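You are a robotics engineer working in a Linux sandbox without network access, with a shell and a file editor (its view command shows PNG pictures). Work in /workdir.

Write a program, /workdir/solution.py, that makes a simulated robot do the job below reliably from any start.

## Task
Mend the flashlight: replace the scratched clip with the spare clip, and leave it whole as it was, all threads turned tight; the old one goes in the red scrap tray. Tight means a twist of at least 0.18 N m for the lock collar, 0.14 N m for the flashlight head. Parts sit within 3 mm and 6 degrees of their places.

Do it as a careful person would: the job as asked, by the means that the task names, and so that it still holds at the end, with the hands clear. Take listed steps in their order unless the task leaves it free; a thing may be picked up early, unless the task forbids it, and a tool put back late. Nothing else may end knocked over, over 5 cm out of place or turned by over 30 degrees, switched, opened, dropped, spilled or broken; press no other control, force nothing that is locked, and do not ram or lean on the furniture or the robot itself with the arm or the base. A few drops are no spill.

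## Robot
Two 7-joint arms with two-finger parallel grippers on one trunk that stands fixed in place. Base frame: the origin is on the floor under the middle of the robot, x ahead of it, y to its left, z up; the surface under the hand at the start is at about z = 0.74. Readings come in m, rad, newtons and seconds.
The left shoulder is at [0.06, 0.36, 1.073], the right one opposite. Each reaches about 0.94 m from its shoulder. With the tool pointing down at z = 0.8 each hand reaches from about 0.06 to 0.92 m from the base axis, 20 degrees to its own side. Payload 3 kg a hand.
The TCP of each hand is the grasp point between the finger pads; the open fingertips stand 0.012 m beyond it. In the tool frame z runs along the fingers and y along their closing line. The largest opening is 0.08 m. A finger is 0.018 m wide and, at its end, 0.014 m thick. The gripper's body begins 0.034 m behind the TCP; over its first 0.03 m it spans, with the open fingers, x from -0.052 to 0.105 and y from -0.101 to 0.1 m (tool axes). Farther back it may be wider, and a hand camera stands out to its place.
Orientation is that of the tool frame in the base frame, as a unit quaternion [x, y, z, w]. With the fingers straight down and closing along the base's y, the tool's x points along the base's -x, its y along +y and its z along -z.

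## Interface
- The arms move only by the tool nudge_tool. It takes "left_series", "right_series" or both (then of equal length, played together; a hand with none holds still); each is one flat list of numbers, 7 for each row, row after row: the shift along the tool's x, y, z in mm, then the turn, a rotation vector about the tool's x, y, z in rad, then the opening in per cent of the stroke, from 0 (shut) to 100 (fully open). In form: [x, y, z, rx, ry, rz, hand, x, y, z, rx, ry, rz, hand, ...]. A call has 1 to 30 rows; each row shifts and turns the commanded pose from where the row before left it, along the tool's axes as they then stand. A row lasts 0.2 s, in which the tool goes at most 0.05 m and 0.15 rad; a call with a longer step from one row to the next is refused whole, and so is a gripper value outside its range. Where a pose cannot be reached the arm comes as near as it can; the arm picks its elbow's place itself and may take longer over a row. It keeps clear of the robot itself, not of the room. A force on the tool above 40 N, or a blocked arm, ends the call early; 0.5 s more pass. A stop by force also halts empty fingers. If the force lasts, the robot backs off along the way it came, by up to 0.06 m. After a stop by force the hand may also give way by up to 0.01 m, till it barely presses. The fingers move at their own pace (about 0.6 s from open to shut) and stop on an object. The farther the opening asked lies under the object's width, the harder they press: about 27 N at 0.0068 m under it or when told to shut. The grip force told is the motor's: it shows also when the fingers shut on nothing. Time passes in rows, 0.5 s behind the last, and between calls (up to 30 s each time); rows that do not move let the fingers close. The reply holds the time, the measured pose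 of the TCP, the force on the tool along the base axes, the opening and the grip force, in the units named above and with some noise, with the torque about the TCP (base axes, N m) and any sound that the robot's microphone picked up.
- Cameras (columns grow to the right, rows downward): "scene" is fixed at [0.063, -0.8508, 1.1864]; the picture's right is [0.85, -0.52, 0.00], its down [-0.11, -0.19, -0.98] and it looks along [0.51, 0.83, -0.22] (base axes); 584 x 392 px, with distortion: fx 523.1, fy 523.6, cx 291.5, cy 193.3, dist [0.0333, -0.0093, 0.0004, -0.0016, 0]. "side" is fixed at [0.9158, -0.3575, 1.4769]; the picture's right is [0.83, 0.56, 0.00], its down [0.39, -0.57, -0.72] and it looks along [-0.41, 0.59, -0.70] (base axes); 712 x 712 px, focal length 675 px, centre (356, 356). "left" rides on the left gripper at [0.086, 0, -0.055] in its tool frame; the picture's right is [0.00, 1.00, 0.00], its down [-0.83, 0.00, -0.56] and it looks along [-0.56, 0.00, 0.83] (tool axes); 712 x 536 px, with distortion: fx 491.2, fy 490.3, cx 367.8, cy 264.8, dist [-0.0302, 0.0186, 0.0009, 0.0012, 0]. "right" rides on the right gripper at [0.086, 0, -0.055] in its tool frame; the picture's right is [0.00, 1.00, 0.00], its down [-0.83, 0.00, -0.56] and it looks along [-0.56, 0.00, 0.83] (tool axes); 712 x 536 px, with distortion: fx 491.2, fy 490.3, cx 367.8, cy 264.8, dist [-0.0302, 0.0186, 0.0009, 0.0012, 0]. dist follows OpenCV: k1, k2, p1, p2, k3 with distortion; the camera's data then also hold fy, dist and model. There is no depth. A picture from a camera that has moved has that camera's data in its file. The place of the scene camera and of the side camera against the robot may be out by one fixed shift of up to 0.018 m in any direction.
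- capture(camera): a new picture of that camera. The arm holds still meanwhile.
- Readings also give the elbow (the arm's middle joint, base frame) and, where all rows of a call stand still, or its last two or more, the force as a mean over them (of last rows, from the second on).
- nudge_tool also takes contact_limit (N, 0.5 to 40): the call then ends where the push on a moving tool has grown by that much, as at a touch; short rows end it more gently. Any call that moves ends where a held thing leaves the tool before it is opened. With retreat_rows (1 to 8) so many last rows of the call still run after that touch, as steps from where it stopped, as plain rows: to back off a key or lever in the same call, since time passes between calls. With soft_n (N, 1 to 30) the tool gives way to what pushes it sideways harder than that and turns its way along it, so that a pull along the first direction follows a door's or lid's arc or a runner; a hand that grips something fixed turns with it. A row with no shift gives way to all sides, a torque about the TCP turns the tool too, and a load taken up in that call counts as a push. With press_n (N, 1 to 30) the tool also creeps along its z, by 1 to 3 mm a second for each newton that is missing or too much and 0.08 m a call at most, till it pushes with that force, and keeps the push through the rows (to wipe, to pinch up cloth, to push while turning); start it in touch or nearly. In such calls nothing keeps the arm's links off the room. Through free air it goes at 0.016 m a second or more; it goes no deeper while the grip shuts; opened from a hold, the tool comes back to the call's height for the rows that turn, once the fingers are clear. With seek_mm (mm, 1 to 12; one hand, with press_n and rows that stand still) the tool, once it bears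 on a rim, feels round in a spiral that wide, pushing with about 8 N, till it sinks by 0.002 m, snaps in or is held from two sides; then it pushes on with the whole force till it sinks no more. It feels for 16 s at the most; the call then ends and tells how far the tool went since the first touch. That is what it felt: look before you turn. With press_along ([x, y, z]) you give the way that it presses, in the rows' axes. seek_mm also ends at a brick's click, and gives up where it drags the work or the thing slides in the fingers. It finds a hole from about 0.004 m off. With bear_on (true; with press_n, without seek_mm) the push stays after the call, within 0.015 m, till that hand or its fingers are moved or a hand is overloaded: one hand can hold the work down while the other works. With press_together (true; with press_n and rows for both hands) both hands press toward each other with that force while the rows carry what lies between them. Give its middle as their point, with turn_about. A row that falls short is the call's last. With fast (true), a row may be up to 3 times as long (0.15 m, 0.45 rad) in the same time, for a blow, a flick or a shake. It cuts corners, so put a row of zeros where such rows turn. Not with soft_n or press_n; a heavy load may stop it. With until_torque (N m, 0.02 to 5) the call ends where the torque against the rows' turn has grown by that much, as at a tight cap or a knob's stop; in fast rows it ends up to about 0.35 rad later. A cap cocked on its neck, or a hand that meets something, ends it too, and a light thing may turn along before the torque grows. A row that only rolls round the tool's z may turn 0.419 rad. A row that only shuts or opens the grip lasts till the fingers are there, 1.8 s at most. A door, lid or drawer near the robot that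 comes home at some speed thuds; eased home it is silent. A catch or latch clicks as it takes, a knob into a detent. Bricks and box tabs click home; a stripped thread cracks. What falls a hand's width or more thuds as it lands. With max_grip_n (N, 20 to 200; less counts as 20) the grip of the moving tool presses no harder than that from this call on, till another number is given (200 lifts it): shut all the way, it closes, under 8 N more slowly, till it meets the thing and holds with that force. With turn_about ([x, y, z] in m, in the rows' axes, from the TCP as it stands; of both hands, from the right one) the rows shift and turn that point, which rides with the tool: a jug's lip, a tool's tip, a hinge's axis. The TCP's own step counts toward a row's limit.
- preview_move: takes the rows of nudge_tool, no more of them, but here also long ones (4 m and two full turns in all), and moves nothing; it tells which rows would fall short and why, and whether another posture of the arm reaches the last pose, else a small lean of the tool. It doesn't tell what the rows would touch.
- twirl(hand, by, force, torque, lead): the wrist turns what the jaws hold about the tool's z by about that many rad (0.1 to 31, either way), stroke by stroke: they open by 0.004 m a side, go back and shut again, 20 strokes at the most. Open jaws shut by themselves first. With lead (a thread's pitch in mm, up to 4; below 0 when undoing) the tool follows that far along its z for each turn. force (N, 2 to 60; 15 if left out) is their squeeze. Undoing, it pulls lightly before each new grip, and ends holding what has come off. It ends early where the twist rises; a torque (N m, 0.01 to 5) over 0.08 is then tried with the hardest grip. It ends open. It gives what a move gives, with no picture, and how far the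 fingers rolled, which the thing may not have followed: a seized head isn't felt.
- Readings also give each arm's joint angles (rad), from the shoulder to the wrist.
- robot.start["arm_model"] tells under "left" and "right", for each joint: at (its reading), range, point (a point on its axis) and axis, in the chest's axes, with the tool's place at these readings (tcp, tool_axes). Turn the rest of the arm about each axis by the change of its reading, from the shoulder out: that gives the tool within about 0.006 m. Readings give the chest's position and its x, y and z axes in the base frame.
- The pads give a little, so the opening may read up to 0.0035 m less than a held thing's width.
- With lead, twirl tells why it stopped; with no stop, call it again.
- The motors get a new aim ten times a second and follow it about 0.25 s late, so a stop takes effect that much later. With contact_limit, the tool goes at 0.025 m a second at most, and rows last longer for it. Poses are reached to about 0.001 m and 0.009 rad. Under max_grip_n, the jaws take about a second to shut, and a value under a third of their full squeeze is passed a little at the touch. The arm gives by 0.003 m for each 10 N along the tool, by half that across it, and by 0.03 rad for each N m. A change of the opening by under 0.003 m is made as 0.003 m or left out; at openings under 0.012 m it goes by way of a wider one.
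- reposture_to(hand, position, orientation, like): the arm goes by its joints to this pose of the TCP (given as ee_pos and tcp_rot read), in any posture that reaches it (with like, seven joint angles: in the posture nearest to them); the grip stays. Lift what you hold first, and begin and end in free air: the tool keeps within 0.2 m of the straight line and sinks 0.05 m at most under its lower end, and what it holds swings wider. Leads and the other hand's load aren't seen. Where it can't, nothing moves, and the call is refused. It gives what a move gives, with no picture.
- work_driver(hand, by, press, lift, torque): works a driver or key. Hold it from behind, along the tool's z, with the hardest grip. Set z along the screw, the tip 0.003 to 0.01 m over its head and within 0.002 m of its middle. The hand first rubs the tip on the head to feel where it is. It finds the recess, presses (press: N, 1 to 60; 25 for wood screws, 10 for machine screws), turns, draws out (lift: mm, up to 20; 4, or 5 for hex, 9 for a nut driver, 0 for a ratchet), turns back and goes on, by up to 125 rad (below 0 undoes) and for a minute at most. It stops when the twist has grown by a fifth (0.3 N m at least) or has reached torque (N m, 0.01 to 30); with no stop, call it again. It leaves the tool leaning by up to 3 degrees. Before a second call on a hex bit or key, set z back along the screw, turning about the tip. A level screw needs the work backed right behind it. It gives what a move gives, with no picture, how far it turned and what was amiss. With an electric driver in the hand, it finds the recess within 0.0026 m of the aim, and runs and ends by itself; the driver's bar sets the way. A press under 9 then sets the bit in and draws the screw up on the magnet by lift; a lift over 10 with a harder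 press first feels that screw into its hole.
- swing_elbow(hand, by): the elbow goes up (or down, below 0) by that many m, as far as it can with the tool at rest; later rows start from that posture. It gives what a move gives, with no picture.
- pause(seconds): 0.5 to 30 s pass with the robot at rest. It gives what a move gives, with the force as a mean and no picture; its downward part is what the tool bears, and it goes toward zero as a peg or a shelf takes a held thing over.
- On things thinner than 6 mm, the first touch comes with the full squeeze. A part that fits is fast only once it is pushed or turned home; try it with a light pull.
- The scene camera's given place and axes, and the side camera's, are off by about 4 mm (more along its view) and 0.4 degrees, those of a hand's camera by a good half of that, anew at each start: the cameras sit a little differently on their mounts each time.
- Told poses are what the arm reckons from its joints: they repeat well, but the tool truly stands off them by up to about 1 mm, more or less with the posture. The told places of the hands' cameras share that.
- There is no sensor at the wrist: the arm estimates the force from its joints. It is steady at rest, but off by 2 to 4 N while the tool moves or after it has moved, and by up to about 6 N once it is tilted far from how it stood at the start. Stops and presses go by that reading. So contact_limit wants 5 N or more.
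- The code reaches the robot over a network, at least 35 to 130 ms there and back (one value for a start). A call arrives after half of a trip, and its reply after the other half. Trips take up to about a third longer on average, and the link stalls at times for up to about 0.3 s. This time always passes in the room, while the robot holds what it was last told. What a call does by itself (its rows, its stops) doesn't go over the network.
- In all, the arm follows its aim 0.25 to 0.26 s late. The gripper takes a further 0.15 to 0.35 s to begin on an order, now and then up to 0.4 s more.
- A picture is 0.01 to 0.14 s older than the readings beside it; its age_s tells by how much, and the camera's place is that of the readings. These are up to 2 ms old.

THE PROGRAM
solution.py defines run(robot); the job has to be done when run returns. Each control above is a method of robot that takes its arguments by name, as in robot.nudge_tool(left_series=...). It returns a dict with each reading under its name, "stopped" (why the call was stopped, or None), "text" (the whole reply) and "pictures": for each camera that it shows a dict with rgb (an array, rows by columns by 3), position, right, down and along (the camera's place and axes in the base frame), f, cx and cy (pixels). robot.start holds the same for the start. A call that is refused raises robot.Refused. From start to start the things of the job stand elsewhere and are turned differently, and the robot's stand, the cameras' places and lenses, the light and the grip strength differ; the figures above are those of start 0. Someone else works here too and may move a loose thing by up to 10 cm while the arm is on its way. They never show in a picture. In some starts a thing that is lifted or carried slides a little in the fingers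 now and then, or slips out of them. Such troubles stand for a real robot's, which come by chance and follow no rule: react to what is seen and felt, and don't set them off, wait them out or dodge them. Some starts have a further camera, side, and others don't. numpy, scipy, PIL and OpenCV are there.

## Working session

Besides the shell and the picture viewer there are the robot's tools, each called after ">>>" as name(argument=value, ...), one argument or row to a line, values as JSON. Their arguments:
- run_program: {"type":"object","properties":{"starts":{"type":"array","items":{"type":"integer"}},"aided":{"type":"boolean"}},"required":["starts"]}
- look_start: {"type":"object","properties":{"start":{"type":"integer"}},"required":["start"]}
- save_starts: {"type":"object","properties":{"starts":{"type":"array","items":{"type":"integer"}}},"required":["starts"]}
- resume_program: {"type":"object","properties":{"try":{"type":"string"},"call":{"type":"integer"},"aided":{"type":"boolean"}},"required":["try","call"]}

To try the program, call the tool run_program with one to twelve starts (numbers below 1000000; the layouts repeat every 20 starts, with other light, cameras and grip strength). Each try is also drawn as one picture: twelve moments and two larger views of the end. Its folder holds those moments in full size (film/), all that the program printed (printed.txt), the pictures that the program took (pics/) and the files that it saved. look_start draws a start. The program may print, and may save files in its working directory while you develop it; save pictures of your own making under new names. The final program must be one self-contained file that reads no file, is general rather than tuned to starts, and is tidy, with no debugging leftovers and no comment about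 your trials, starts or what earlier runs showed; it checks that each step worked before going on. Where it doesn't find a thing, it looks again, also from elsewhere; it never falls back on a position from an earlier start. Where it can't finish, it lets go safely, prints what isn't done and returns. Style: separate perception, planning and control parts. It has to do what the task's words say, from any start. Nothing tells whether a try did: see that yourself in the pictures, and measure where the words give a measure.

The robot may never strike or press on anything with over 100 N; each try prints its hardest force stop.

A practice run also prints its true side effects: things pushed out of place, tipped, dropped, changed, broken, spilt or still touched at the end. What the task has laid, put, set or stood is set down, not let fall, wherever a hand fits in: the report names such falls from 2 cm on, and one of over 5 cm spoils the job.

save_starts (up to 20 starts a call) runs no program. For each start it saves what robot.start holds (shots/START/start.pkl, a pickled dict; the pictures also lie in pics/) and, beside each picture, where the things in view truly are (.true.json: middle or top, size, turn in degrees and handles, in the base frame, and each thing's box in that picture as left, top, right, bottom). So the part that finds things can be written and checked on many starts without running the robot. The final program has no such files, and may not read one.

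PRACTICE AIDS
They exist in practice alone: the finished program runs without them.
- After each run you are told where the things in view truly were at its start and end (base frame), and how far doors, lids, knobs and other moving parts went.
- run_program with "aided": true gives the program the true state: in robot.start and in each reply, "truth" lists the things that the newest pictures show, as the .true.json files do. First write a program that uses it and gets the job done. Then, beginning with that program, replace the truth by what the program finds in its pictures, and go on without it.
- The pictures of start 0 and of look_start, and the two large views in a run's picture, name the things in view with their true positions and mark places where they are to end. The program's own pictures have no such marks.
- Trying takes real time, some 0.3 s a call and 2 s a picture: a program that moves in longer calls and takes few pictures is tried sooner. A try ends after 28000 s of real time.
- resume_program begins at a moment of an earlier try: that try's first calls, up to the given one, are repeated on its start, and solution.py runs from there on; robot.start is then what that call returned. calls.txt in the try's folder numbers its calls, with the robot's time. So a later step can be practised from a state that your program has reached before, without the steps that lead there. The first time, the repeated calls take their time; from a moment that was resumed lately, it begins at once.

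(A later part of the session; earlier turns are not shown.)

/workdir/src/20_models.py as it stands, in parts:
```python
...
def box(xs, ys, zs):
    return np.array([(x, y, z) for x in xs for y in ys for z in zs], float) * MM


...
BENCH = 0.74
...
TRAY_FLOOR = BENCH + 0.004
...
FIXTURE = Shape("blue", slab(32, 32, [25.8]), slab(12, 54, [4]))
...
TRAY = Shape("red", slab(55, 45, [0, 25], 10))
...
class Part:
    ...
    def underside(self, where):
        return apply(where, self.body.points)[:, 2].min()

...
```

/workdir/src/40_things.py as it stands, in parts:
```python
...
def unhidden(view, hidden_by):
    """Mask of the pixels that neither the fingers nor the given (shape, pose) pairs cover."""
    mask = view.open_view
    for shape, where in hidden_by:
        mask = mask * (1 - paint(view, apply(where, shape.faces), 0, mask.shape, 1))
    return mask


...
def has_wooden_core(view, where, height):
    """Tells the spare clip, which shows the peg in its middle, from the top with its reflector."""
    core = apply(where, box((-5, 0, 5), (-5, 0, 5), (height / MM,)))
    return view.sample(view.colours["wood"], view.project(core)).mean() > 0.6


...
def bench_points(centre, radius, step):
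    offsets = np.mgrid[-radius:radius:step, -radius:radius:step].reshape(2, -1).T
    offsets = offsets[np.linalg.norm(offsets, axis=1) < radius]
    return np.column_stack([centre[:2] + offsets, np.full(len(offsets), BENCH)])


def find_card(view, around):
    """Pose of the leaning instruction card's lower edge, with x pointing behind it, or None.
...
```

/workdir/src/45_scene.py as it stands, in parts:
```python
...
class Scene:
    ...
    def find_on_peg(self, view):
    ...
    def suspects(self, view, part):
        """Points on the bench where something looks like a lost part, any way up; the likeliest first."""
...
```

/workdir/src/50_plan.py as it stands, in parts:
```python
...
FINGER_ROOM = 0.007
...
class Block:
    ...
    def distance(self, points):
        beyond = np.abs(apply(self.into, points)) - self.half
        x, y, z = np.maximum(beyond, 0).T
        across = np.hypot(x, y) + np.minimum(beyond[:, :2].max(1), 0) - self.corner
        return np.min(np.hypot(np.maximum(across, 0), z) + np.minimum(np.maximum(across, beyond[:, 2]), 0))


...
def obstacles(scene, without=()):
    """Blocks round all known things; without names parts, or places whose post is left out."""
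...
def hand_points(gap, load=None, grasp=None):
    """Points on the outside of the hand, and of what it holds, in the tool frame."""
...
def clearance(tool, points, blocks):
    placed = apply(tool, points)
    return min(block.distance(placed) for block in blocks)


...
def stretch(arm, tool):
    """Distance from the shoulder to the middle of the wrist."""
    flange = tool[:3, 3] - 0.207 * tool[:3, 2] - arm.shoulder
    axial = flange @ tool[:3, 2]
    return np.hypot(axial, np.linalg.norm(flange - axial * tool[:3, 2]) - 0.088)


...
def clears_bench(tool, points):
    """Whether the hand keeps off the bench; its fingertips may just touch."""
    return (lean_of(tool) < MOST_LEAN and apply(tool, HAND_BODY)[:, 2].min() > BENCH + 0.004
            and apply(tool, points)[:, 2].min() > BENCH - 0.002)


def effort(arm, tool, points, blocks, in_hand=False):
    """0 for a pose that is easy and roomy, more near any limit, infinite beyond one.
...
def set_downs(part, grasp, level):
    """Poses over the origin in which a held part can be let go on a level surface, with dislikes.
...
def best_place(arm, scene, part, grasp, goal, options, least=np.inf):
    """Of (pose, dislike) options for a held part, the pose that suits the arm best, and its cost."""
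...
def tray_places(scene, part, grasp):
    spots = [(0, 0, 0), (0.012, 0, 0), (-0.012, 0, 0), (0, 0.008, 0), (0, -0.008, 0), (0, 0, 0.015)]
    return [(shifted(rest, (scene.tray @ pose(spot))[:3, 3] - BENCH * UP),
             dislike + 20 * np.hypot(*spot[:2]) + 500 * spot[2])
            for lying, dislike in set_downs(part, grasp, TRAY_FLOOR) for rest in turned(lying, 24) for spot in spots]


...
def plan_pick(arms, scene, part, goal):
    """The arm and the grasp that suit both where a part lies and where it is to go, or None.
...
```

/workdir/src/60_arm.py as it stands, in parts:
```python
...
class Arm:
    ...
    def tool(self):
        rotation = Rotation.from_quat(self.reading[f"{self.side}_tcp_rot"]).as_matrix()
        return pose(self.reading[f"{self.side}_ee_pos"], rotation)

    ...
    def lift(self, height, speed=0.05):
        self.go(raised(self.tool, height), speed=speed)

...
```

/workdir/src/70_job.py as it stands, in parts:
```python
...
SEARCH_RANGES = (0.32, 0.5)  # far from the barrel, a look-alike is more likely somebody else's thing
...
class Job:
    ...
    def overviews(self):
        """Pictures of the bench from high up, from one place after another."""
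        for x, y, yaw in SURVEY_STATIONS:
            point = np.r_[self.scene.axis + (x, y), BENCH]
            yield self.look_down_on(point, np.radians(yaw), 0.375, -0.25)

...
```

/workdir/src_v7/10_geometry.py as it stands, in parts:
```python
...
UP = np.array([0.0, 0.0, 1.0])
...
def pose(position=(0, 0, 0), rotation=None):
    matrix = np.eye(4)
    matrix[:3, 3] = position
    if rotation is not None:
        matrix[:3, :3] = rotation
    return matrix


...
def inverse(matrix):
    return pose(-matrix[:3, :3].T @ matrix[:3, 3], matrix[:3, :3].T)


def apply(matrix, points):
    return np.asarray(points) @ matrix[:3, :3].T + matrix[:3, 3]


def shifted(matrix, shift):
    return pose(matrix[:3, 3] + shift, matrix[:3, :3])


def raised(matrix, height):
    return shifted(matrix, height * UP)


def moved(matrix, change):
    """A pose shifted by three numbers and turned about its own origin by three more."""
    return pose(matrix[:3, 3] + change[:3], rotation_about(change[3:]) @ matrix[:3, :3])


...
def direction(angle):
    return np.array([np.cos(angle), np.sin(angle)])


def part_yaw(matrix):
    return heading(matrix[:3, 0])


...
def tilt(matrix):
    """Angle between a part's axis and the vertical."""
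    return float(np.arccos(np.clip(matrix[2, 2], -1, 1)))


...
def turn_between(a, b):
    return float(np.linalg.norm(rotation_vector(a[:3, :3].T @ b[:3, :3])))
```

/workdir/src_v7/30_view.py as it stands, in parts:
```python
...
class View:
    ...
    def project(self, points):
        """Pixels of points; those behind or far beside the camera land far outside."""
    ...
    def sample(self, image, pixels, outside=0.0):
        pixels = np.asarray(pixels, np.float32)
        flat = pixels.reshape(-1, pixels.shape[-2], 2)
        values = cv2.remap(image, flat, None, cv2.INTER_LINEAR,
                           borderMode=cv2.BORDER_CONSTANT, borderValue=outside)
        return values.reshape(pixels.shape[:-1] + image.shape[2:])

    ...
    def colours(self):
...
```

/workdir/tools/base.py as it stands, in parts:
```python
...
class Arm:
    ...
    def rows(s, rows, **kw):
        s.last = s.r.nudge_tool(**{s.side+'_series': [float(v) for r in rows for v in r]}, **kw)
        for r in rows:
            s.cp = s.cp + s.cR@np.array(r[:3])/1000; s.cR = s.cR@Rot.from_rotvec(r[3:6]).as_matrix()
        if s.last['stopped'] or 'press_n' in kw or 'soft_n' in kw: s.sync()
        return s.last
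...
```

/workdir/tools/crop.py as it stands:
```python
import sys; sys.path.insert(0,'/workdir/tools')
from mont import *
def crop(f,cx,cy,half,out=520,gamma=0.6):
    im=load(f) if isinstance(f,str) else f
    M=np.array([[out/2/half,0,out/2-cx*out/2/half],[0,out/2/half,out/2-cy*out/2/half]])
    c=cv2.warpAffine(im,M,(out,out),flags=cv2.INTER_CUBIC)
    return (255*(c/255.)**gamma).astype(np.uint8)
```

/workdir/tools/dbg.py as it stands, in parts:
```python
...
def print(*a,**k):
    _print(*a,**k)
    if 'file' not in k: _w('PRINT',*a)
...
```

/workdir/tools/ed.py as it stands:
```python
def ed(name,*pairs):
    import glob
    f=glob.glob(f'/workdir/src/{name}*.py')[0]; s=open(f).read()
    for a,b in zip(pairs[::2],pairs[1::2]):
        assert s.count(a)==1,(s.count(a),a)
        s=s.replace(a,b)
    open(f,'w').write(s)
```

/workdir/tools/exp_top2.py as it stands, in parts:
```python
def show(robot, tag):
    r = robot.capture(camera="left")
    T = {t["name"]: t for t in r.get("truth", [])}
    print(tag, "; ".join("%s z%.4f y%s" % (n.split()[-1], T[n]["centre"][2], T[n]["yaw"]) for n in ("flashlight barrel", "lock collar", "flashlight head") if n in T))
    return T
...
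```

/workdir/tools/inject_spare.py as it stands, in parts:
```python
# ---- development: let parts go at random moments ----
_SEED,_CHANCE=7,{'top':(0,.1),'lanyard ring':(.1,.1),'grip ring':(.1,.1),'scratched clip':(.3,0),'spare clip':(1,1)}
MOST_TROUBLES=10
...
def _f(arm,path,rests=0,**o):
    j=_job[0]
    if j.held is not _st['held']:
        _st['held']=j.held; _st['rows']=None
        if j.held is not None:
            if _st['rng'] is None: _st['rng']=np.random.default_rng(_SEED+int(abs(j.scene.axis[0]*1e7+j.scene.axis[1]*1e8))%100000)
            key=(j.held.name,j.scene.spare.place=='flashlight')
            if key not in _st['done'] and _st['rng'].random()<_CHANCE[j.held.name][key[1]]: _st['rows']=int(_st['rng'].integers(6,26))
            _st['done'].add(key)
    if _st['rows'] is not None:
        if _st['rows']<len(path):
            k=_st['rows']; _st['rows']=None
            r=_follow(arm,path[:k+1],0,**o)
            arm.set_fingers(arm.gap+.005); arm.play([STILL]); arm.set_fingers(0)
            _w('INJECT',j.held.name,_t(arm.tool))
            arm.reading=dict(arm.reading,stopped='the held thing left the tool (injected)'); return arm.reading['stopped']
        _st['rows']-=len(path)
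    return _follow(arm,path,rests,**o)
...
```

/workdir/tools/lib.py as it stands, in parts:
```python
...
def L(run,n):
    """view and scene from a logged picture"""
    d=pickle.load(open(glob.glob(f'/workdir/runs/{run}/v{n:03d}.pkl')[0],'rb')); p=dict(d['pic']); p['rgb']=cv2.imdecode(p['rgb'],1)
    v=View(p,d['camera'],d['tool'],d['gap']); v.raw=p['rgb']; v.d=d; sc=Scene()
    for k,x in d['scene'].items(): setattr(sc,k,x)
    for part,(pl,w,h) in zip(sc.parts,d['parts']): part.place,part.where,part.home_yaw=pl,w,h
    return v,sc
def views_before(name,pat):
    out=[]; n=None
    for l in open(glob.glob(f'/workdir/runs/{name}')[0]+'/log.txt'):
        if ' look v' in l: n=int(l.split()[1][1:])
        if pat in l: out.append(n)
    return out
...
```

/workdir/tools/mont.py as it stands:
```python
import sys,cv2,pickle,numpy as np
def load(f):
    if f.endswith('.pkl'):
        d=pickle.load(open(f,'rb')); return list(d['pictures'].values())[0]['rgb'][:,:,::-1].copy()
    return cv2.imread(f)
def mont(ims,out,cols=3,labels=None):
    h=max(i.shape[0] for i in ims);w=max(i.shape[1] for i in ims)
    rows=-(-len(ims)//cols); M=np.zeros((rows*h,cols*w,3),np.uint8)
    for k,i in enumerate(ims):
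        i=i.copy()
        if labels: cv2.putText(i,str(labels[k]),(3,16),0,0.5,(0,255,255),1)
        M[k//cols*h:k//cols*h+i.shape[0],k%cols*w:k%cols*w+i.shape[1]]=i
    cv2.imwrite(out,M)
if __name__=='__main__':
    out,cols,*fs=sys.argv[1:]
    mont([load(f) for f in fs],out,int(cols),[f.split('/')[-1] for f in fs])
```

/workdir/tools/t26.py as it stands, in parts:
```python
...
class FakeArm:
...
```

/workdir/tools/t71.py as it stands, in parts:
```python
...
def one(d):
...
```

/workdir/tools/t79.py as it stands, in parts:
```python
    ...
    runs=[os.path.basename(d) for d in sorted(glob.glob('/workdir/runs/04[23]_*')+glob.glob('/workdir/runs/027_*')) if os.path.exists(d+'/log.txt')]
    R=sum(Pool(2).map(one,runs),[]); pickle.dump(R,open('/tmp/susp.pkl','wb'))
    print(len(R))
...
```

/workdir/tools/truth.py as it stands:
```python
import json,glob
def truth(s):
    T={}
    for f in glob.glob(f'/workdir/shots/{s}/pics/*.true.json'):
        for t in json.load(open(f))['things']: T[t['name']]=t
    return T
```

```bash
cd /workdir/tools && cat > t81.py <<'P'
from t28 import *
run,n=sys.argv[1],int(sys.argv[2])
v,sc=L(run,n); sc.card=v.d['scene'].get('card')
print('axis',sc.axis,'tray',sc.tray[:2,3],np.degrees(part_yaw(sc.tray)),'card',None if sc.card is None else (sc.card[:2,3],np.degrees(part_yaw(sc.card))),[(p.name,p.place,p.where[:2,3].round(3)) for p in sc.parts])
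part=sc.old; g=v.d['grasp']; part.place='hand'
print('grasp',show(g),g[:3,3])
points = hand_points(part.width + 2 * FINGER_ROOM, part, g); blocks=obstacles(sc,(part,'tray'))
for arm in (FakeArm('right'),FakeArm('left')):
    opts=sorted(tray_places(sc,part,g),key=lambda o:o[1]); rows=[]
    for w,d in opts:
        e=effort(arm,w@g,points,blocks,True)
        if e<np.inf: rows.append((d+e,d,e,w))
    rows.sort(key=lambda r:r[0])
    print(arm.side,len(opts),len(rows))
    for c,d,e,w in rows[:8]: print('  %.2f d%.2f e%.2f'%(c,d,e),'t%.0f y%.0f'%(np.degrees(tilt(w)),np.degrees(part_yaw(w))),'under %.0f'%(1000*(part.underside(w)-TRAY_FLOOR)),'room %.1f'%(1000*clearance(w@g,points,blocks)),'by',np.argmin([b.distance(apply(w@g,points)) for b in blocks]),'reach %.3f'%stretch(arm,raised(w@g,.08)))
print([(i,inverse(b.into)[:3,3].round(2)) for i,b in enumerate(blocks)])
print([(round(np.degrees(tilt(w))),round(d,2)) for w,d in set_downs(part,g,TRAY_FLOOR)])
P
python3 t81.py 043_start77 25; SRC=src_v7 python3 t81.py 043_start77 25; grep -n "choose_place ('tray'" ../runs/042_start77/log.txt ../runs/029_start77/log.txt
```

```text
axis [ 0.7050101  -0.02994935] tray [0.79090333 0.01524856] 105.62609346050789 card (array([ 0.89969885, -0.00619818]), np.float64(7.0)) [('top', 'bench', array([ 0.596, -0.03 ])), ('lanyard ring', 'bench', array([0.625, 0.113])), ('grip ring', 'bench', array([ 0.593, -0.143])), ('scratched clip', 'hand', array([ 0.705, -0.031])), ('spare clip', 'peg', array([ 0.773, -0.191]))]
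grasp yaw 0 lean 20 [-1.10819868e-03  1.35393695e-06  6.90053181e-03]
right 864 3
  14.80 d10.69 e4.11 t30 y180 under 15 room 2.5 by 3 reach 0.688
  14.95 d10.69 e4.26 t30 y-165 under 15 room 1.6 by 3 reach 0.683
  15.08 d10.69 e4.38 t30 y-150 under 15 room 2.9 by 3 reach 0.682
left 864 13
  9.13 d2.20 e6.92 t36 y75 under 0 room 7.5 by 7 reach 0.704
  9.32 d2.28 e7.03 t36 y75 under 0 room 6.4 by 7 reach 0.703
  9.36 d3.43 e5.93 t30 y75 under 0 room 11.3 by 7 reach 0.705
  9.41 d0.67 e8.74 t46 y75 under 0 room 2.8 by 7 reach 0.702
  9.45 d3.35 e6.10 t30 y75 under 0 room 12.1 by 7 reach 0.706
  9.54 d1.31 e8.23 t41 y75 under 0 room 3.6 by 7 reach 0.703
  10.45 d1.39 e9.06 t41 y75 under 0 room 1.4 by 7 reach 0.702
  14.18 d8.65 e5.53 t41 y75 under 15 room 16.4 by 7 reach 0.709
[(0, array([ 0.71, -0.03,  0.75])), (1, array([ 0.71, -0.03,  0.74])), (2, array([ 0.71, -0.03,  0.79])), (3, array([ 0.71, -0.03,  0.81])), (4, array([ 0.77, -0.19,  0.74])), (5, array([ 0.77, -0.19,  0.78])), (6, array([ 0.81, -0.04,  0.75])), (7, array([0.83, 0.03, 0.75])), (8, array([0.78, 0.07, 0.75])), (9, array([0.75, 0.  , 0.75])), (10, array([1.02, 0.01, 0.85])), (11, array([ 0.6 , -0.03,  0.76])), (12, array([0.62, 0.11, 0.74])), (13, array([ 0.59, -0.14,  0.74]))]
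[(56, np.float64(0.0)), (51, np.float64(0.13)), (46, np.float64(0.51)), (41, np.float64(1.15)), (36, np.float64(2.04)), (30, np.float64(3.19))]
axis [ 0.7050101  -0.02994935] tray [0.79090333 0.01524856] 105.62609346050789 card (array([ 0.89969885, -0.00619818]), np.float64(7.0)) [('top', 'bench', array([ 0.596, -0.03 ])), ('lanyard ring', 'bench', array([0.625, 0.113])), ('grip ring', 'bench', array([ 0.593, -0.143])), ('scratched clip', 'hand', array([ 0.705, -0.031])), ('spare clip', 'peg', array([ 0.773, -0.191]))]
grasp yaw 0 lean 20 [-1.10819868e-03  1.35393695e-06  6.90053181e-03]
right 864 2
  14.95 d10.69 e4.26 t30 y-165 under 15 room 1.6 by 3 reach 0.683
  15.08 d10.69 e4.38 t30 y-150 under 15 room 2.9 by 3 reach 0.682
left 864 12
  9.13 d2.20 e6.92 t36 y75 under 0 room 7.5 by 7 reach 0.704
  9.32 d2.28 e7.03 t36 y75 under 0 room 6.4 by 7 reach 0.703
  9.36 d3.43 e5.93 t30 y75 under 0 room 11.3 by 7 reach 0.705
  9.41 d0.67 e8.74 t46 y75 under 0 room 2.8 by 7 reach 0.702
  9.45 d3.35 e6.10 t30 y75 under 0 room 12.1 by 7 reach 0.706
  9.54 d1.31 e8.23 t41 y75 under 0 room 3.6 by 7 reach 0.703
  10.45 d1.39 e9.06 t41 y75 under 0 room 1.4 by 7 reach 0.702
  14.18 d8.65 e5.53 t41 y75 under 15 room 16.4 by 7 reach 0.709
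[(0, array([ 0.71, -0.03,  0.75])), (1, array([ 0.71, -0.03,  0.74])), (2, array([ 0.71, -0.03,  0.79])), (3, array([ 0.71, -0.03,  0.81])), (4, array([ 0.77, -0.19,  0.74])), (5, array([ 0.77, -0.19,  0.78])), (6, array([ 0.81, -0.04,  0.75])), (7, array([0.84, 0.03, 0.75])), (8, array([0.78, 0.07, 0.75])), (9, array([0.74, 0.  , 0.75])), (10, array([1.02, 0.01, 0.85])), (11, array([ 0.6 , -0.03,  0.76])), (12, array([0.62, 0.11, 0.74])), (13, array([ 0.59, -0.14,  0.74]))]
[(56, np.float64(0.0)), (51, np.float64(0.13)), (46, np.float64(0.51)), (41, np.float64(1.15)), (36, np.float64(2.04)), (30, np.float64(3.19))]
../runs/042_start77/log.txt:149:      choose_place ('tray', '[786.1 10.3 783.6] y-149.9 t30.2', 'tool', '[784.0 9.1 790.2] y-150.0 l10.3')
../runs/029_start77/log.txt:149:      choose_place ('tray', '[784.7 13.6 783.5] y-165.2 t30.3', 'tool', '[782.0 12.9 790.3] y-165.0 l10.3')
```

```bash
cd /workdir && cat tools/ed.py && cd tools && cat > e84.py <<'P'
from ed import ed
ed('50','''def effort(arm, tool, points, blocks, in_hand=False):
    """0 for a pose that is easy and roomy, more near any limit, infinite beyond one.

    Plans keep a reserve, which may be used up once the part is in the hand.
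    """''','''def effort(arm, tool, points, blocks, reserve=True):
    """0 for a pose that is easy and roomy, more near any limit, infinite beyond one.

    A plan that may yet change keeps a reserve from the limits.
    """''',
'''    if reach > 0.711 + 0.004 * in_hand or spare_roll < 0.12 - 0.03 * in_hand:
        return np.inf
    room = clearance(tool, points, blocks)
    if room < 0.001:
''','''    if reach > 0.715 - 0.004 * reserve or spare_roll < 0.09 + 0.03 * reserve:
        return np.inf
    room = clearance(tool, points, blocks)
    if room < 0.001 + 0.002 * reserve:
''',
'''points, blocks, part.place == "hand")''','''points, blocks, reserve=part.place != "hand")''',
'''            cost = dislike + 1.5 * rank + effort(arm, tool, points, blocks)
''','''            cost = dislike + 1.5 * rank + effort(arm, tool, points, blocks, reserve=False)
''',
'''    spots = [(0, 0, 0), (0.012, 0, 0), (-0.012, 0, 0), (0, 0.008, 0), (0, -0.008, 0), (0, 0, 0.015)]
    return [(shifted(rest, (scene.tray @ pose(spot))[:3, 3] - BENCH * UP),
             dislike + 20 * np.hypot(*spot[:2]) + 500 * spot[2])
''','''    spots = box((-20, -10, 0, 10, 20), (-8, 0, 8), (0,))
    return [(shifted(rest, apply(scene.tray, spot) - BENCH * UP), dislike + 2500 * spot @ spot)
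''')
P
python3 e84.py; python3 t81.py 043_start77 25 | cut -c1-150 | head -22; R=$(cd ../runs; ls -d 028_* 029_* | sed -n 1,10p | tr '\n' ' '); R2=$(cd ../runs; ls -d 028_* 029_* | sed -n '11,12p;14,23p' | tr '\n' ' '); (python3 t57.py 0 1 $R > /tmp/b1.txt 2>&1 &  python3 t57.py 0 1 $R2 > /tmp/b2.txt 2>&1; wait); cat /tmp/b1.txt /tmp/b2.txt | cut -c1-230
```

```text
def ed(name,*pairs):
    import glob
    f=glob.glob(f'/workdir/src/{name}*.py')[0]; s=open(f).read()
    for a,b in zip(pairs[::2],pairs[1::2]):
        assert s.count(a)==1,(s.count(a),a)
        s=s.replace(a,b)
    open(f,'w').write(s)
axis [ 0.7050101  -0.02994935] tray [0.79090333 0.01524856] 105.62609346050789 card (array([ 0.89969885, -0.00619818]), np.float64(7.0)) [('top', 'ben
grasp yaw 0 lean 20 [-1.10819868e-03  1.35393695e-06  6.90053181e-03]
right 2160 1
  9.52 d4.35 e5.16 t30 y-150 under 0 room 4.0 by 7 reach 0.694
left 2160 14
  7.65 d4.35 e3.30 t30 y-150 under 0 room 4.0 by 7 reach 0.683
  7.81 d3.20 e4.61 t36 y75 under 0 room 6.4 by 8 reach 0.692
  8.17 d2.45 e5.72 t36 y75 under 0 room 6.5 by 8 reach 0.698
  8.19 d3.60 e4.59 t30 y75 under 0 room 11.4 by 8 reach 0.700
  8.52 d4.35 e4.16 t30 y75 under 0 room 8.3 by 2 reach 0.694
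  8.84 d4.19 e4.64 t30 y75 under 0 room 11.3 by 7 reach 0.700
  8.87 d3.04 e5.82 t36 y75 under 0 room 6.4 by 7 reach 0.699
  9.01 d4.35 e4.65 t30 y-135 under 0 room 4.1 by 3 reach 0.696
[(0, array([ 0.71, -0.03,  0.75])), (1, array([ 0.71, -0.03,  0.74])), (2, array([ 0.71, -0.03,  0.79])), (3, array([ 0.71, -0.03,  0.81])), (4, array
[(56, np.float64(0.0)), (51, np.float64(0.13)), (46, np.float64(0.51)), (41, np.float64(1.15)), (36, np.float64(2.04)), (30, np.float64(3.19))]
start58 ok t(-95,55,-20°) l(38,133,-22°) g(-41,155,5°) sc[yaw 0 lean 20] tray t46 l27 z4 sp[yaw 15 lean 25] spar>r grip>l 7s
start59 ok t(41,155,0°) l(-53,187,50°) g(-156,-156,5°) sc[yaw 0 lean 20] tray t35 l17 z4 sp[yaw 15 lean 18] 20s
start60 ok t(78,78,0°) l(-66,120,-2°) g(-155,41,5°) sc[yaw 0 lean 20] tray t46 l26 z4 sp[yaw 0 lean 0] 10s
start61 ok t(-95,95,0°) l(43,158,-2°) g(-49,184,5°) sc[yaw 0 lean 20] tray t35 l16 z4 sp[yaw 0 lean 18] spar>r grip>l 13s
start62 ok t(-95,55,-20°) l(38,133,-22°) g(-41,155,5°) sc[yaw 0 lean 20] tray t46 l25 z4 sp[yaw 0 lean 6] 9s
start63 ok t(-95,55,-20°) l(38,133,-22°) g(-41,155,5°) sc[yaw 0 lean 20] tray t46 l25 z4 sp[yaw 0 lean 18] spar>r grip>l 7s
start64 ok t(-113,-113,60°) l(-153,160,-30°) g(-49,-184,15°) sc[yaw 0 lean 20] tray t35 l14 z4 sp[yaw 0 lean 0] 20s
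start65 ok t(-68,117,0°) l(39,134,-50°) g(-165,95,5°) sc[yaw 0 lean 20] tray t46 l26 z4 sp[yaw -30 lean 12] spar>r lany>l 7s
start66 ok t(-95,95,0°) l(1,165,-10°) g(-160,0,5°) sc[yaw 0 lean 20] tray t35 l15 z4 sp[yaw 0 lean 0] 15s
start67 ok t(-95,55,-20°) l(38,133,-22°) g(-41,155,5°) sc[yaw 0 lean 20] tray t46 l25 z4 sp[yaw 0 lean 25] 7s
start68 ok t(-95,55,-20°) l(29,111,-10°) g(-41,155,5°) sc[yaw 0 lean 20] tray t46 l25 z4 sp[yaw 0 lean 6] spar>r grip>l 6s
start69 ok t(-95,55,-20°) l(59,97,-42°) g(-41,155,5°) sc[yaw 0 lean 20] tray t46 l25 z4 sp[yaw 15 lean 18] 8s
start70 ok t(-95,55,-20°) l(38,133,-22°) g(-41,155,5°) sc[yaw 0 lean 20] tray t46 l26 z4 sp[yaw 0 lean 18] spar>r grip>l 7s
start71 ok t(78,78,0°) l(4,160,-62°) g(-95,165,25°) sc[yaw 0 lean 20] scra>r tray t46 l26 z4 sp[yaw 0 lean 12] grip>l 19s
start72 ok t(-95,55,-20°) l(1,140,-10°) g(113,113,5°) sc[yaw 0 lean 30] tray t43 l12 z4 sp[yaw 15 lean 0] 16s
start73 ok t(-106,28,0°) l(28,111,10°) g(-80,139,25°) sc[yaw 0 lean 20] tray t46 l26 z4 sp[yaw 15 lean 25] spar>r lany>l 5s
start74 ok t(-68,117,0°) l(43,158,-2°) g(-155,41,-15°) sc[yaw 0 lean 20] tray t46 l27 z4 sp[yaw 0 lean 18] 8s
start75 ok t(-95,95,0°) l(43,158,-2°) g(-49,184,5°) sc[yaw 0 lean 20] tray t46 l27 z4 sp[yaw 0 lean 18] spar>r grip>l 6s
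start76 ok t(-95,55,-20°) l(38,133,-22°) g(-41,155,5°) sc[yaw 0 lean 20] tray t46 l24 z4 sp[yaw 0 lean 18] spar>r grip>l 7s
start77 ok t(-110,0,0°) l(-81,144,10°) g(-113,-113,-25°) sc[yaw 0 lean 30] scra>l tray t34 l4 z4 sp[yaw 0 lean 0] spar>r 11s
start78 ok t(-95,55,-20°) l(38,133,-22°) g(-41,155,5°) sc[yaw 0 lean 20] tray t46 l27 z4 sp[yaw 15 lean 25] spar>r grip>l 7s
start79 ok t(41,155,0°) l(-53,187,50°) g(-156,-156,5°) sc[yaw 0 lean 20] tray t35 l14 z4 sp[yaw 15 lean 18] 20s
```

```bash
cd /workdir/tools && cat > t82.py <<'P'
# old clip -> tray, with noise on tray and grasp
from t28 import *
import os
from multiprocessing import Pool
RUNS={}
for d in sorted(glob.glob('/workdir/runs/02[89]_*')): RUNS[int(d.split('start')[1])%20]=os.path.basename(d)
def one(run):
    n=views_before(run,"plan_pick ('scratched")[0]
    v,sc=L(run,n); sc.overview=v; c=find_card(v,sc.fixture[:3,3]); sc.card=c if c is not None else sc.card
    rng=np.random.default_rng(int(run.split('start')[1])); t0=sc.tray; part=sc.old; w0=part.where; out=[]
    for i in range(int(sys.argv[1])):
        part.place,part.where='flashlight',w0
        for _ in range(200):
            sc.tray=None; blocks=obstacles(sc,())
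            sc.tray=moved(t0,np.r_[rng.uniform(0,float(sys.argv[2]))*direction(rng.uniform(0,6.28)),0,0,0,rng.normal(0,.01)])
            if clearance(sc.tray,TRAY.points[::3],blocks)>.002: break
        else: sc.tray=t0
        arms=[FakeArm('left'),FakeArm('right')]; arms.sort(key=lambda a:distance(a.shoulder,sc.fixture[:3,3]))
        arm,g=plan_pick(arms,sc,part,'tray')[:2]
        if best_place(arm,sc,part,g,'tray',tray_places(sc,part,g))[0] is None: out.append('PLANVIA'); continue
        part.place='hand'; g=g@moved(np.eye(4),np.r_[rng.normal(0,.0004,3),0,rng.normal(0,.015),0])
        w,c=best_place(arm,sc,part,g,'tray',tray_places(sc,part,g))
        out.append('VIA' if w is None else 'RAISED' if part.underside(w)>TRAY_FLOOR+.005 else '%s%.0f'%(arm.side[0],np.degrees(tilt(w))))
    print('L%d'%(int(run.split('start')[1])%20),' '.join(out),flush=True)
if __name__=='__main__': Pool(2).map(one,[RUNS[int(k)] for k in sys.argv[3:]] or list(RUNS.values()),1)
P
time timeout 570 python3 t82.py 5 0.002 17 19 4 1 6 12 11
```

```text
L17 l35 l34 l37 l35 l34
L19 l31 l31 l36 l35 l33
L4 r42 r36 r41 r33 r42
L1 l36 l36 l36 l36 l36
L6 l33 l36 l33 l36 l33
L12 l43 l43 l42 l43 l43
L11 r47 r47 r46 r51 r46
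real	5m30.119s
user	9m25.279s
sys	0m0.288s
```

```bash
cd /workdir/tools && cat > e85.py <<'P'
from ed import ed
ed('50','''    if not clears_bench(tool, points):
        return np.inf
    if any(distance(tool[:2, 3], missed[:2, 3]) < 0.03 and turn_between(tool, missed) < 0.15
           for missed in arm.missed):
        return np.inf
    reach = max(stretch(arm, tool), stretch(arm, raised(tool, 0.08)))
''','''    if any(distance(tool[:2, 3], missed[:2, 3]) < 0.03 and turn_between(tool, missed) < 0.15
           for missed in arm.missed):
        return np.inf
    reach = max(stretch(arm, tool), stretch(arm, raised(tool, 0.08)))
''',
'''    room = clearance(tool, points, blocks)
    if room < 0.001 + 0.002 * reserve:
''','''    room = clearance(tool, points, blocks) if clears_bench(tool, points) else 0.0
    if room < 0.001 + 0.002 * reserve:
''')
P
python3 e85.py; python3 - <<'P' 2>&1 | head -30
import sys; sys.argv=['x','1','0.002']
from t82 import *
import cProfile,pstats
cProfile.runctx('one(RUNS[19])',globals(),globals(),'/tmp/p'); pstats.Stats('/tmp/p').sort_stats('cumtime').print_stats(14)
P
```

```text
L19 l31
Thu Dec 31 08:51:48 2026    /tmp/p

         4760324 function calls (4760319 primitive calls) in 23.131 seconds

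   Ordered by: cumulative time
   List reduced from 219 to 14 due to restriction <14>

   ncalls  tottime  percall  cumtime  percall filename:lineno(function)
        1    0.000    0.000   23.131   23.131 {built-in method builtins.exec}
        1    0.003    0.003   23.130   23.130 <string>:1(<module>)
        1    0.001    0.001   23.127   23.127 /workdir/tools/t82.py:7(one)
       14    0.082    0.006   22.578    1.613 <string>:1178(best_place)
    21636    0.133    0.000   22.488    0.001 <string>:1088(effort)
    15191    0.016    0.000   20.333    0.001 <string>:1047(clearance)
    37195    0.061    0.000   20.173    0.001 {built-in method builtins.min}
   241421    0.121    0.000   20.111    0.000 <string>:1049(<genexpr>)
   226230    8.576    0.000   19.990    0.000 <string>:983(distance)
        1    0.004    0.004   18.598   18.598 <string>:1237(plan_pick)
   507832    8.653    0.000    8.653    0.000 {method 'reduce' of 'numpy.ufunc' objects}
   227168    0.099    0.000    8.377    0.000 {method 'max' of 'numpy.ndarray' objects}
   302946    2.783    0.000    2.818    0.000 <string>:55(apply)
```

```bash
cd /workdir/tools && cat > e86.py <<'P'
from ed import ed
ed('50','''        beyond = np.abs(apply(self.into, points)) - self.half
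        x, y, z = np.maximum(beyond, 0).T
        across = np.hypot(x, y) + np.minimum(beyond[:, :2].max(1), 0) - self.corner
        return np.min(np.hypot(np.maximum(across, 0), z) + np.minimum(np.maximum(across, beyond[:, 2]), 0))
''','''        x, y, z = (np.abs(apply(self.into, points)) - self.half).T
        return beyond_corner(beyond_corner(x, y) - self.corner, z).min()
''',
'''class Block:''','''def beyond_corner(a, b):
    """Signed distance from a square corner, given the signed distances from its two sides."""
    return np.sqrt(np.maximum(a, 0) ** 2 + np.maximum(b, 0) ** 2) + np.minimum(np.maximum(a, b), 0)


class Block:''')
P
python3 e86.py; time timeout 570 python3 t82.py 6 0.1 17 19 4 1 6 12 11 0 5 13
```

```text
L17 l36 r38 l33 l36 l43 r35
L19 l33 l31 l33 l42 l51 l46
L4 r33 r46 r41 r47 r33 r36
L1 l36 l47 r35 l33 l36 l33
L6 r42 l42 l41 l36 l33 l37
L12 l33 l43 l37 l33 l42 l43
L0 l47 l47 l47 l47 l51 l47
L11 l42 r47 l41 r51 l46 l46
L5 l46 l47 l47 l46 l47 l46
L13 l42 r42 l42 l42 l46 l47
real	3m37.762s
user	6m41.929s
sys	0m0.292s
```

```bash
cd /workdir/tools && cat > e87.py <<'P'
from ed import ed
ed('40','''def is_bare(view, xy, radius, hidden_by=(), least_seen=0.95):
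    """Whether nothing but wood shows on a round patch of the bench, of which enough is in sight."""
    pixels = view.project(bench_points(np.asarray(xy), radius, 0.004))
    seen = view.sample(cv2.erode(unhidden(view, hidden_by), np.ones((25, 25))), pixels) > 0.5
    foreign = view.sample(view.colours["wood"], pixels) < 0.3
    return seen.mean() >= least_seen and np.mean(seen & foreign) < 0.03
''','''def patch_shares(view, xy, radius, hidden_by):
    """Of a round patch at the bench's height: the share in sight, and the share seen not to be wood."""
    pixels = view.project(bench_points(np.asarray(xy), radius, 0.004))
    seen = view.sample(cv2.erode(unhidden(view, hidden_by), np.ones((25, 25))), pixels) > 0.5
    foreign = view.sample(view.colours["wood"], pixels) < 0.3
    return seen.mean(), np.mean(seen & foreign)


def is_bare(view, xy, radius, hidden_by=(), least_seen=0.95):
    seen, foreign = patch_shares(view, xy, radius, hidden_by)
    return seen >= least_seen and foreign < 0.03


def is_on_bench(view, xy, hidden_by):
    """Beyond the bench's edge there may be furniture in the hand's way."""
    seen, foreign = patch_shares(view, xy, 0.075, hidden_by)
    return foreign <= 0.45 * seen
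''')
ed('45','''        points = []
        for _, point in sorted(found, key=lambda result: -result[0]):
            if all(distance(point, other) > 0.04 for other in points):
                points.append(point)
        return points
''','''        points = []
        for _, point in sorted(found, key=lambda result: -result[0]):
            if all(distance(point, other) > 0.04 for other in points):
                points.append(point)
        covers += [(FIXTURE, self.fixture)] + ([] if self.tray is None else [(TRAY, self.tray)])
        return [point for point in points if is_on_bench(view, point, covers)]
''',
'''        self.fixture = self.axis = self.tray = self.peg = self.card = self.overview = None
''','''        self.fixture = self.axis = self.tray = self.peg = self.card = self.overview = None
        self.spare_was_taken = False
''',
'''    def find_on_peg(self, view):
''','''    def find_on_peg(self, view):
        """A fallen clip shows wood in its middle too, so once taken, it only counts where the peg stood."""
''',
'''            if has_wooden_core(view, where, 0.007):
''','''            is_elsewhere = self.spare_was_taken and distance(where[:2, 3], self.peg[:2, 3]) > 0.01
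            if has_wooden_core(view, where, 0.007) and not is_elsewhere:
''')
ed('70','''        self.held, self.grasp, part.place = part, grasp, "hand"
        arm.lift(clear''','''        self.held, self.grasp, part.place = part, grasp, "hand"
        scene.spare_was_taken |= part is scene.spare
        arm.lift(clear''')
P
python3 e87.py; cat > t83.py <<'P'
from lib import *
from collections import defaultdict
R=pickle.load(open('/tmp/susp.pkl','rb')); cache={}; T=[]; B=defaultdict(list)
for run,n,name,true,rel,_ in R:
    if not true and np.hypot(*rel)<200: continue
    if (run,n) not in cache: cache.clear(); cache[run,n]=L(run,n)
    v,sc=cache[run,n]
    covers=sc.covers()+[(o.body,o.where) for o in sc.parts if o.place in('bench','tray','peg')]+[(FIXTURE,sc.fixture),(TRAY,sc.tray)]
    s,f=patch_shares(v,sc.axis+np.array(rel)/1000,.075,covers); x=f/max(s,1e-9)
    if true: T.append((round(x,2),run,rel))
    else: B[tuple(int(k) for k in np.round(np.array(rel)/60)*60)].append(round(float(x),2))
print(sorted(T)[-8:])
for k in sorted(B):
    if k[1]>150 or k[0]<-200: print(k,sorted(B[k])[::max(len(B[k])//6,1)])
P
python3 t83.py
```

```text
[(np.float64(0.29), '043_start58', [158, -97]), (np.float64(0.3), '043_start58', [157, -96]), (np.float64(0.31), '027_start57', [-52, 220]), (np.float64(0.31), '027_start57', [-52, 221]), (np.float64(0.31), '027_start57', [-52, 221]), (np.float64(0.31), '043_start58', [158, -96]), (np.float64(0.31), '043_start58', [159, -95]), (np.float64(0.32), '043_start58', [160, -96])]
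(-300, 0) [0.95]
(-240, -300) [0.21, 0.24, 0.24]
(-240, -180) [0.45]
(-240, -120) [0.16, 0.83]
(-240, -60) [0.17, 0.18, 0.21]
(-240, 0) [0.18, 0.26]
(-240, 60) [0.81]
(-240, 120) [0.11, 0.13, 0.15, 0.18, 0.19, 0.2, 0.25]
(-240, 180) [0.17, 0.19, 0.2, 0.2, 0.23, 0.25, 0.27, 0.27, 0.27, 0.3]
(-180, 240) [0.18, 0.25, 0.27, 0.41]
(-180, 360) [0.28, 0.51]
(-120, 240) [0.09, 0.22, 0.23, 0.24, 0.26, 0.44]
(60, 240) [0.1, 0.16]
(120, 180) [0.13, 0.13]
(120, 240) [0.09, 0.26, 0.39, 0.39, 0.63]
(300, 240) [0.31]
(360, 180) [0.98]
```

```bash
cd /workdir/tools && cat > e88.py <<'P'
from ed import ed
ed('40','''def patch_shares(view, xy, radius, hidden_by):
    """Of a round patch at the bench's height: the share in sight, and the share seen not to be wood."""
    pixels = view.project(bench_points(np.asarray(xy), radius, 0.004))
    seen = view.sample(cv2.erode(unhidden(view, hidden_by), np.ones((25, 25))), pixels) > 0.5
    foreign = view.sample(view.colours["wood"], pixels) < 0.3
    return seen.mean(), np.mean(seen & foreign)


def is_bare(view, xy, radius, hidden_by=(), least_seen=0.95):
    seen, foreign = patch_shares(view, xy, radius, hidden_by)
    return seen >= least_seen and foreign < 0.03


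def is_on_bench(view, xy, hidden_by):
    """Beyond the bench's edge there may be furniture in the hand's way."""
    seen, foreign = patch_shares(view, xy, 0.075, hidden_by)
    return foreign <= 0.45 * seen
''','''def is_bare(view, xy, radius, hidden_by=(), least_seen=0.95, most_foreign=0.03):
    """Whether hardly anything but wood shows on a round patch of the bench, of which enough is in sight."""
    pixels = view.project(bench_points(np.asarray(xy), radius, 0.004))
    seen = view.sample(cv2.erode(unhidden(view, hidden_by), np.ones((25, 25))), pixels) > 0.5
    foreign = view.sample(view.colours["wood"], pixels) < 0.3
    return seen.mean() >= least_seen and np.mean(seen & foreign) < most_foreign
''')
ed('45','''        covers += [(FIXTURE, self.fixture)] + ([] if self.tray is None else [(TRAY, self.tray)])
        return [point for point in points if is_on_bench(view, point, covers)]
''','''        return [point for point in points if distance(point[:2], self.axis) < WORK_RADIUS
                or is_bare(view, point, 0.1, covers, least_seen=0.6, most_foreign=0.08)]
''',
'''        """Points on the bench where something looks like a lost part, any way up; the likeliest first."""
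''','''        """Points on the bench where something looks like a lost part, any way up; the likeliest first.

        Far from the barrel, furniture and other people's things stand about: only what lies alone counts.
        """
''',
'''def resting(shape''','''WORK_RADIUS = 0.28


def resting(shape''')
ed('70','''SEARCH_RANGES = (0.32, 0.5)  # far from the barrel, a look-alike is more likely somebody else's thing
''','',
'''        for radius, view in ((radius, view) for radius in SEARCH_RANGES for view in self.overviews()):
''','''        for view in self.overviews():
''',
'''            near = [point for point in scene.suspects(view, part) if distance(point[:2], scene.axis) < radius]
            for point in [*near[:3], neck]:
''','''            for point in [*scene.suspects(view, part)[:3], neck]:
''')
P
python3 e88.py; sed -n 1,12p ../src/45_scene.py; cat > t83.py <<'P'
from lib import *
from collections import defaultdict
R=pickle.load(open('/tmp/susp.pkl','rb')); cache={}; T=[]; B=defaultdict(list)
for run,n,name,true,rel,_ in R:
    if np.hypot(*rel)<280: continue
    if (run,n) not in cache: cache.clear(); cache[run,n]=L(run,n)
    v,sc=cache[run,n]
    covers=sc.covers()+[(o.body,o.where) for o in sc.parts if o.place in('bench','tray','peg')]
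    ok=is_bare(v,sc.axis+np.array(rel)/1000,.1,covers,.6,.08)
    B[tuple(int(k) for k in np.round(np.array(rel)/60)*60),true].append(int(ok))
for k in sorted(B): print(k,sum(B[k]),'of',len(B[k]))
P
python3 t83.py; grep -n "suspects" ../runs/042_start70/log.txt | cut -c1-420 | sed -n 2,8p
```

```text
# ======================================================================================
# Perception: the state of the bench
# ======================================================================================


WORK_RADIUS = 0.28


def resting(shape, rotation, height):
    """Pose in which a turned shape rests on a level surface, centred over the origin."""
    points = shape.faces.reshape(-1, 3) @ rotation.T
    middle = (points.min(0) + points.max(0)) / 2
((-240, -300), False) 0 of 3
((-240, -120), False) 0 of 1
((-240, 120), np.False_) 0 of 1
((-180, 240), np.False_) 0 of 4
((-180, 360), False) 0 of 2
((-120, 240), False) 0 of 3
((-60, -300), False) 1 of 1
((60, -420), False) 0 of 2
((120, -480), False) 0 of 5
((120, -420), False) 0 of 20
((120, -360), False) 19 of 60
((120, -240), False) 0 of 9
((120, 240), False) 0 of 1
((180, -480), np.False_) 0 of 2
((180, -420), False) 0 of 9
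((180, -360), False) 0 of 21
((180, -300), False) 0 of 12
((180, -240), False) 0 of 1
((240, -420), False) 0 of 14
((240, -300), False) 0 of 10
((240, -180), False) 0 of 1
((300, 240), False) 0 of 1
((360, 180), False) 0 of 1
217:      suspects ('scratched clip', [array([721.,  94., 755.]), array([719.,  42., 754.]), array([884., -79., 792.])], {'name': 'scratched clip', 'centre': [0.744, -0.278, 0.756], 'size': [0.035, 0.037, 0.06], 'yaw': -149.0, 'tilt': 90, 'foot_top_z': [0.731, 0.782]})
242:      suspects ('scratched clip', [array([731.,  45., 755.]), array([716.,  84., 758.]), array([714.,  41., 792.])], {'name': 'scratched clip', 'centre': [0.744, -0.278, 0.756], 'size': [0.035, 0.037, 0.06], 'yaw': -149.0, 'tilt': 90, 'foot_top_z': [0.731, 0.782]})
256:      suspects ('scratched clip', [array([725.,  89., 754.])], {'name': 'scratched clip', 'centre': [0.744, -0.278, 0.756], 'size': [0.035, 0.037, 0.06], 'yaw': -149.0, 'tilt': 90, 'foot_top_z': [0.731, 0.782]})
264:      suspects ('scratched clip', [array([712.,  84., 754.]), array([ 954., -117.,  748.]), array([751.,  28., 748.])], {'name': 'scratched clip', 'centre': [0.744, -0.278, 0.756], 'size': [0.035, 0.037, 0.06], 'yaw': -149.0, 'tilt': 90, 'foot_top_z': [0.731, 0.782]})
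278:      suspects ('scratched clip', [array([728.,  52., 754.]), array([718.,  92., 758.])], {'name': 'scratched clip', 'centre': [0.744, -0.278, 0.756], 'size': [0.035, 0.037, 0.06], 'yaw': -149.0, 'tilt': 90, 'foot_top_z': [0.731, 0.782]})
287:      suspects ('scratched clip', [array([728.,  90., 754.]), array([778.,  90., 754.]), array([483.,  88., 758.])], {'name': 'scratched clip', 'centre': [0.744, -0.278, 0.756], 'size': [0.035, 0.037, 0.06], 'yaw': -149.0, 'tilt': 90, 'foot_top_z': [0.731, 0.782]})
340:      suspects ('scratched clip', [array([721.,  94., 755.]), array([750.,  29., 748.])], {'name': 'scratched clip', 'centre': [0.744, -0.278, 0.756], 'size': [0.035, 0.037, 0.06], 'yaw': -149.0, 'tilt': 90, 'foot_top_z': [0.731, 0.782]})
```

```bash
cd /workdir/tools && cat > t83.py <<'P'
from lib import *
R=pickle.load(open('/tmp/susp.pkl','rb')); cache={}; out=[]
def shares(view,xy,radius,hidden_by):
    pixels = view.project(bench_points(np.asarray(xy), radius, 0.004))
    seen = view.sample(cv2.erode(unhidden(view, hidden_by), np.ones((25, 25))), pixels) > 0.5
    foreign = view.sample(view.colours["wood"], pixels) < 0.3
    return round(float(seen.mean()),2),round(float(np.mean(seen&foreign)),3)
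for run,n,name,true,rel,_ in R:
    if np.hypot(*rel)<(200 if true else 280): continue
    if (run,n) not in cache: cache.clear(); cache[run,n]=L(run,n)
    v,sc=cache[run,n]
    covers=sc.covers()+[(o.body,o.where) for o in sc.parts if o.place in('bench','tray','peg')]
    s=shares(v,sc.axis+np.array(rel)/1000,.1,covers)
    if true or s[1]<.1 and s[0]>.6: out.append((bool(true),s,rel,name,run[:12],n))
for o in sorted(out): print(*o)
P
python3 t83.py; grep -n "suspects" ../runs/042_start70/log.txt | cut -c1-200 | head -3
```

```text
False (0.61, 0.08) [95, -370] spare clip 043_start73 70
False (0.63, 0.084) [216, -402] spare clip 043_start58 54
False (0.63, 0.087) [96, -371] spare clip 043_start73 54
False (0.63, 0.097) [180, -382] spare clip 043_start73 75
False (0.65, 0.087) [222, -405] spare clip 043_start58 91
False (0.68, 0.09) [202, -244] scratched clip 042_start65 53
False (0.72, 0.071) [103, -361] spare clip 043_start155 70
False (0.72, 0.073) [102, -361] spare clip 043_start155 75
False (0.72, 0.075) [103, -361] spare clip 043_start155 40
False (0.72, 0.075) [103, -361] spare clip 043_start155 55
False (0.72, 0.075) [103, -361] spare clip 043_start155 60
False (0.73, 0.071) [102, -361] spare clip 043_start155 50
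False (0.73, 0.074) [102, -362] spare clip 043_start155 45
False (0.73, 0.079) [103, -362] spare clip 043_start155 65
False (0.75, 0.076) [103, -362] spare clip 043_start155 35
False (0.75, 0.08) [100, -372] scratched clip 027_start51 98
False (0.76, 0.082) [100, -371] scratched clip 027_start51 68
False (0.76, 0.082) [105, -366] scratched clip 043_start70 26
False (0.76, 0.086) [185, -381] spare clip 043_start58 54
False (0.77, 0.086) [99, -371] scratched clip 027_start51 78
False (0.78, 0.077) [103, -363] spare clip 043_start58 34
False (0.78, 0.081) [103, -368] scratched clip 027_start47 41
False (0.78, 0.085) [103, -383] spare clip 043_start58 41
False (0.78, 0.085) [105, -367] scratched clip 027_start51 128
False (0.78, 0.088) [106, -366] scratched clip 027_start51 88
False (0.78, 0.088) [107, -366] scratched clip 027_start51 118
False (0.79, 0.075) [93, -369] spare clip 043_start58 53
False (0.79, 0.083) [106, -368] scratched clip 043_start70 35
False (0.79, 0.087) [104, -369] spare clip 043_start58 81
False (0.79, 0.089) [106, -366] scratched clip 027_start51 108
False (0.79, 0.092) [187, -381] spare clip 043_start58 91
False (0.8, 0.063) [104, -362] spare clip 027_start52 30
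False (0.8, 0.068) [117, -382] top 027_start57 61
False (0.8, 0.087) [103, -369] spare clip 043_start58 122
False (0.8, 0.093) [102, -370] spare clip 043_start73 59
False (0.8, 0.094) [104, -384] spare clip 043_start73 42
False (0.8, 0.096) [105, -383] spare clip 043_start73 64
False (0.81, 0.061) [106, -366] scratched clip 027_start50 29
False (0.81, 0.069) [106, -366] scratched clip 027_start51 46
False (0.81, 0.09) [105, -366] scratched clip 027_start51 38
False (0.81, 0.092) [103, -369] spare clip 043_start73 35
False (0.82, 0.065) [103, -360] spare clip 027_start52 35
False (0.84, 0.072) [107, -366] scratched clip 027_start51 56
False (0.84, 0.092) [108, -367] scratched clip 027_start47 29
False (0.91, 0.032) [-46, -296] scratched clip 042_start70 70
True (0.38, 0.118) [-80, 238] top 027_start57 83
True (0.61, 0.041) [-43, 210] top 027_start57 88
True (0.64, 0.12) [-206, 130] spare clip 042_start77 87
True (0.68, 0.077) [-185, 104] scratched clip 043_start70 35
True (0.72, 0.022) [64, -219] scratched clip 027_start47 41
True (0.88, 0.056) [25, -233] scratched clip 027_start47 41
True (0.91, 0.101) [-159, 161] spare clip 027_start52 35
True (0.91, 0.125) [4, -217] scratched clip 027_start47 41
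True (0.91, 0.157) [-1, -207] scratched clip 027_start50 112
True (0.91, 0.162) [-2, -206] scratched clip 027_start50 73
True (0.92, 0.157) [-20, -233] scratched clip 027_start47 29
True (0.92, 0.256) [-52, 220] top 027_start57 67
True (0.92, 0.265) [-52, 221] top 027_start57 92
True (0.92, 0.267) [-52, 221] top 027_start57 106
True (0.94, 0.257) [-36, -212] scratched clip 027_start47 29
True (0.97, 0.275) [-141, -155] scratched clip 042_start65 29
True (0.98, 0.281) [-141, -155] scratched clip 042_start65 45
True (0.98, 0.284) [-141, -155] scratched clip 042_start65 37
True (1.0, 0.252) [-130, -168] scratched clip 042_start65 29
True (1.0, 0.253) [-129, -168] scratched clip 042_start65 45
True (1.0, 0.254) [-130, -167] scratched clip 042_start65 37
True (1.0, 0.322) [-52, 217] top 027_start57 79
141:      suspects ('grip ring', [array([808., 164., 744.])], {'name': 'grip ring', 'centre': [0.809, 0.164, 0.744], 'size': [0.043, 0.041, 0.008], 'yaw': -86.0, 'tilt': 0, 'foot_top_z': [0.74, 0.748]
217:      suspects ('scratched clip', [array([721.,  94., 755.]), array([719.,  42., 754.]), array([884., -79., 792.])], {'name': 'scratched clip', 'centre': [0.744, -0.278, 0.756], 'size': [0.035, 0.
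242:      suspects ('scratched clip', [array([731.,  45., 755.]), array([716.,  84., 758.]), array([714.,  41., 792.])], {'name': 'scratched clip', 'centre': [0.744, -0.278, 0.756], 'size': [0.035, 0.
```

```bash
cd /workdir/tools && cat > e89.py <<'P'
from ed import ed
ed('45','least_seen=0.6, most_foreign=0.08','least_seen=0.85, most_foreign=0.05','\n\n\nWORK_RADIUS','\n\nWORK_RADIUS')
P
python3 e89.py; cd ..; sed -n '/def search/,/nowhere/p' src/70_job.py; tools/build.sh tools/dbg.py tools/inject_spare.py; python3 -m pyflakes solution.py 2>&1 | head; awk 'length>118{print FILENAME": "FNR": "length}' src/*.py; sed -i 's/_SEED,_CHANCE=7/_SEED,_CHANCE=11/; s/integers(6,26)/integers(9,19)/' tools/inject_spare.py; tools/build.sh tools/dbg.py tools/inject_spare.py
```

```text
    def search(self, part):
        """Find a lost part: on the barrel, on the peg, or wherever something looks like it."""
        scene = self.scene
        neck = np.r_[scene.axis, NECK_TOP]
        if scene.find_on_barrel(self.look_down_on(neck, part.home_yaw, 0.08), part):
            return
        tried = []
        for view in self.overviews():
            scene.update(view)
            if part is scene.spare and scene.find_on_peg(view):
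                part.place = "peg"
                return
            for point in [*scene.suspects(view, part)[:3], neck]:
                if all(distance(point, other) > 0.015 for other in tried):
                    tried.append(point)
                    if self.look_closely(part, point):
                        return
        raise Trouble(f"the {part.name} is nowhere to be seen")
2130 solution.py
python3.13: No module named pyflakes
2130 solution.py
```

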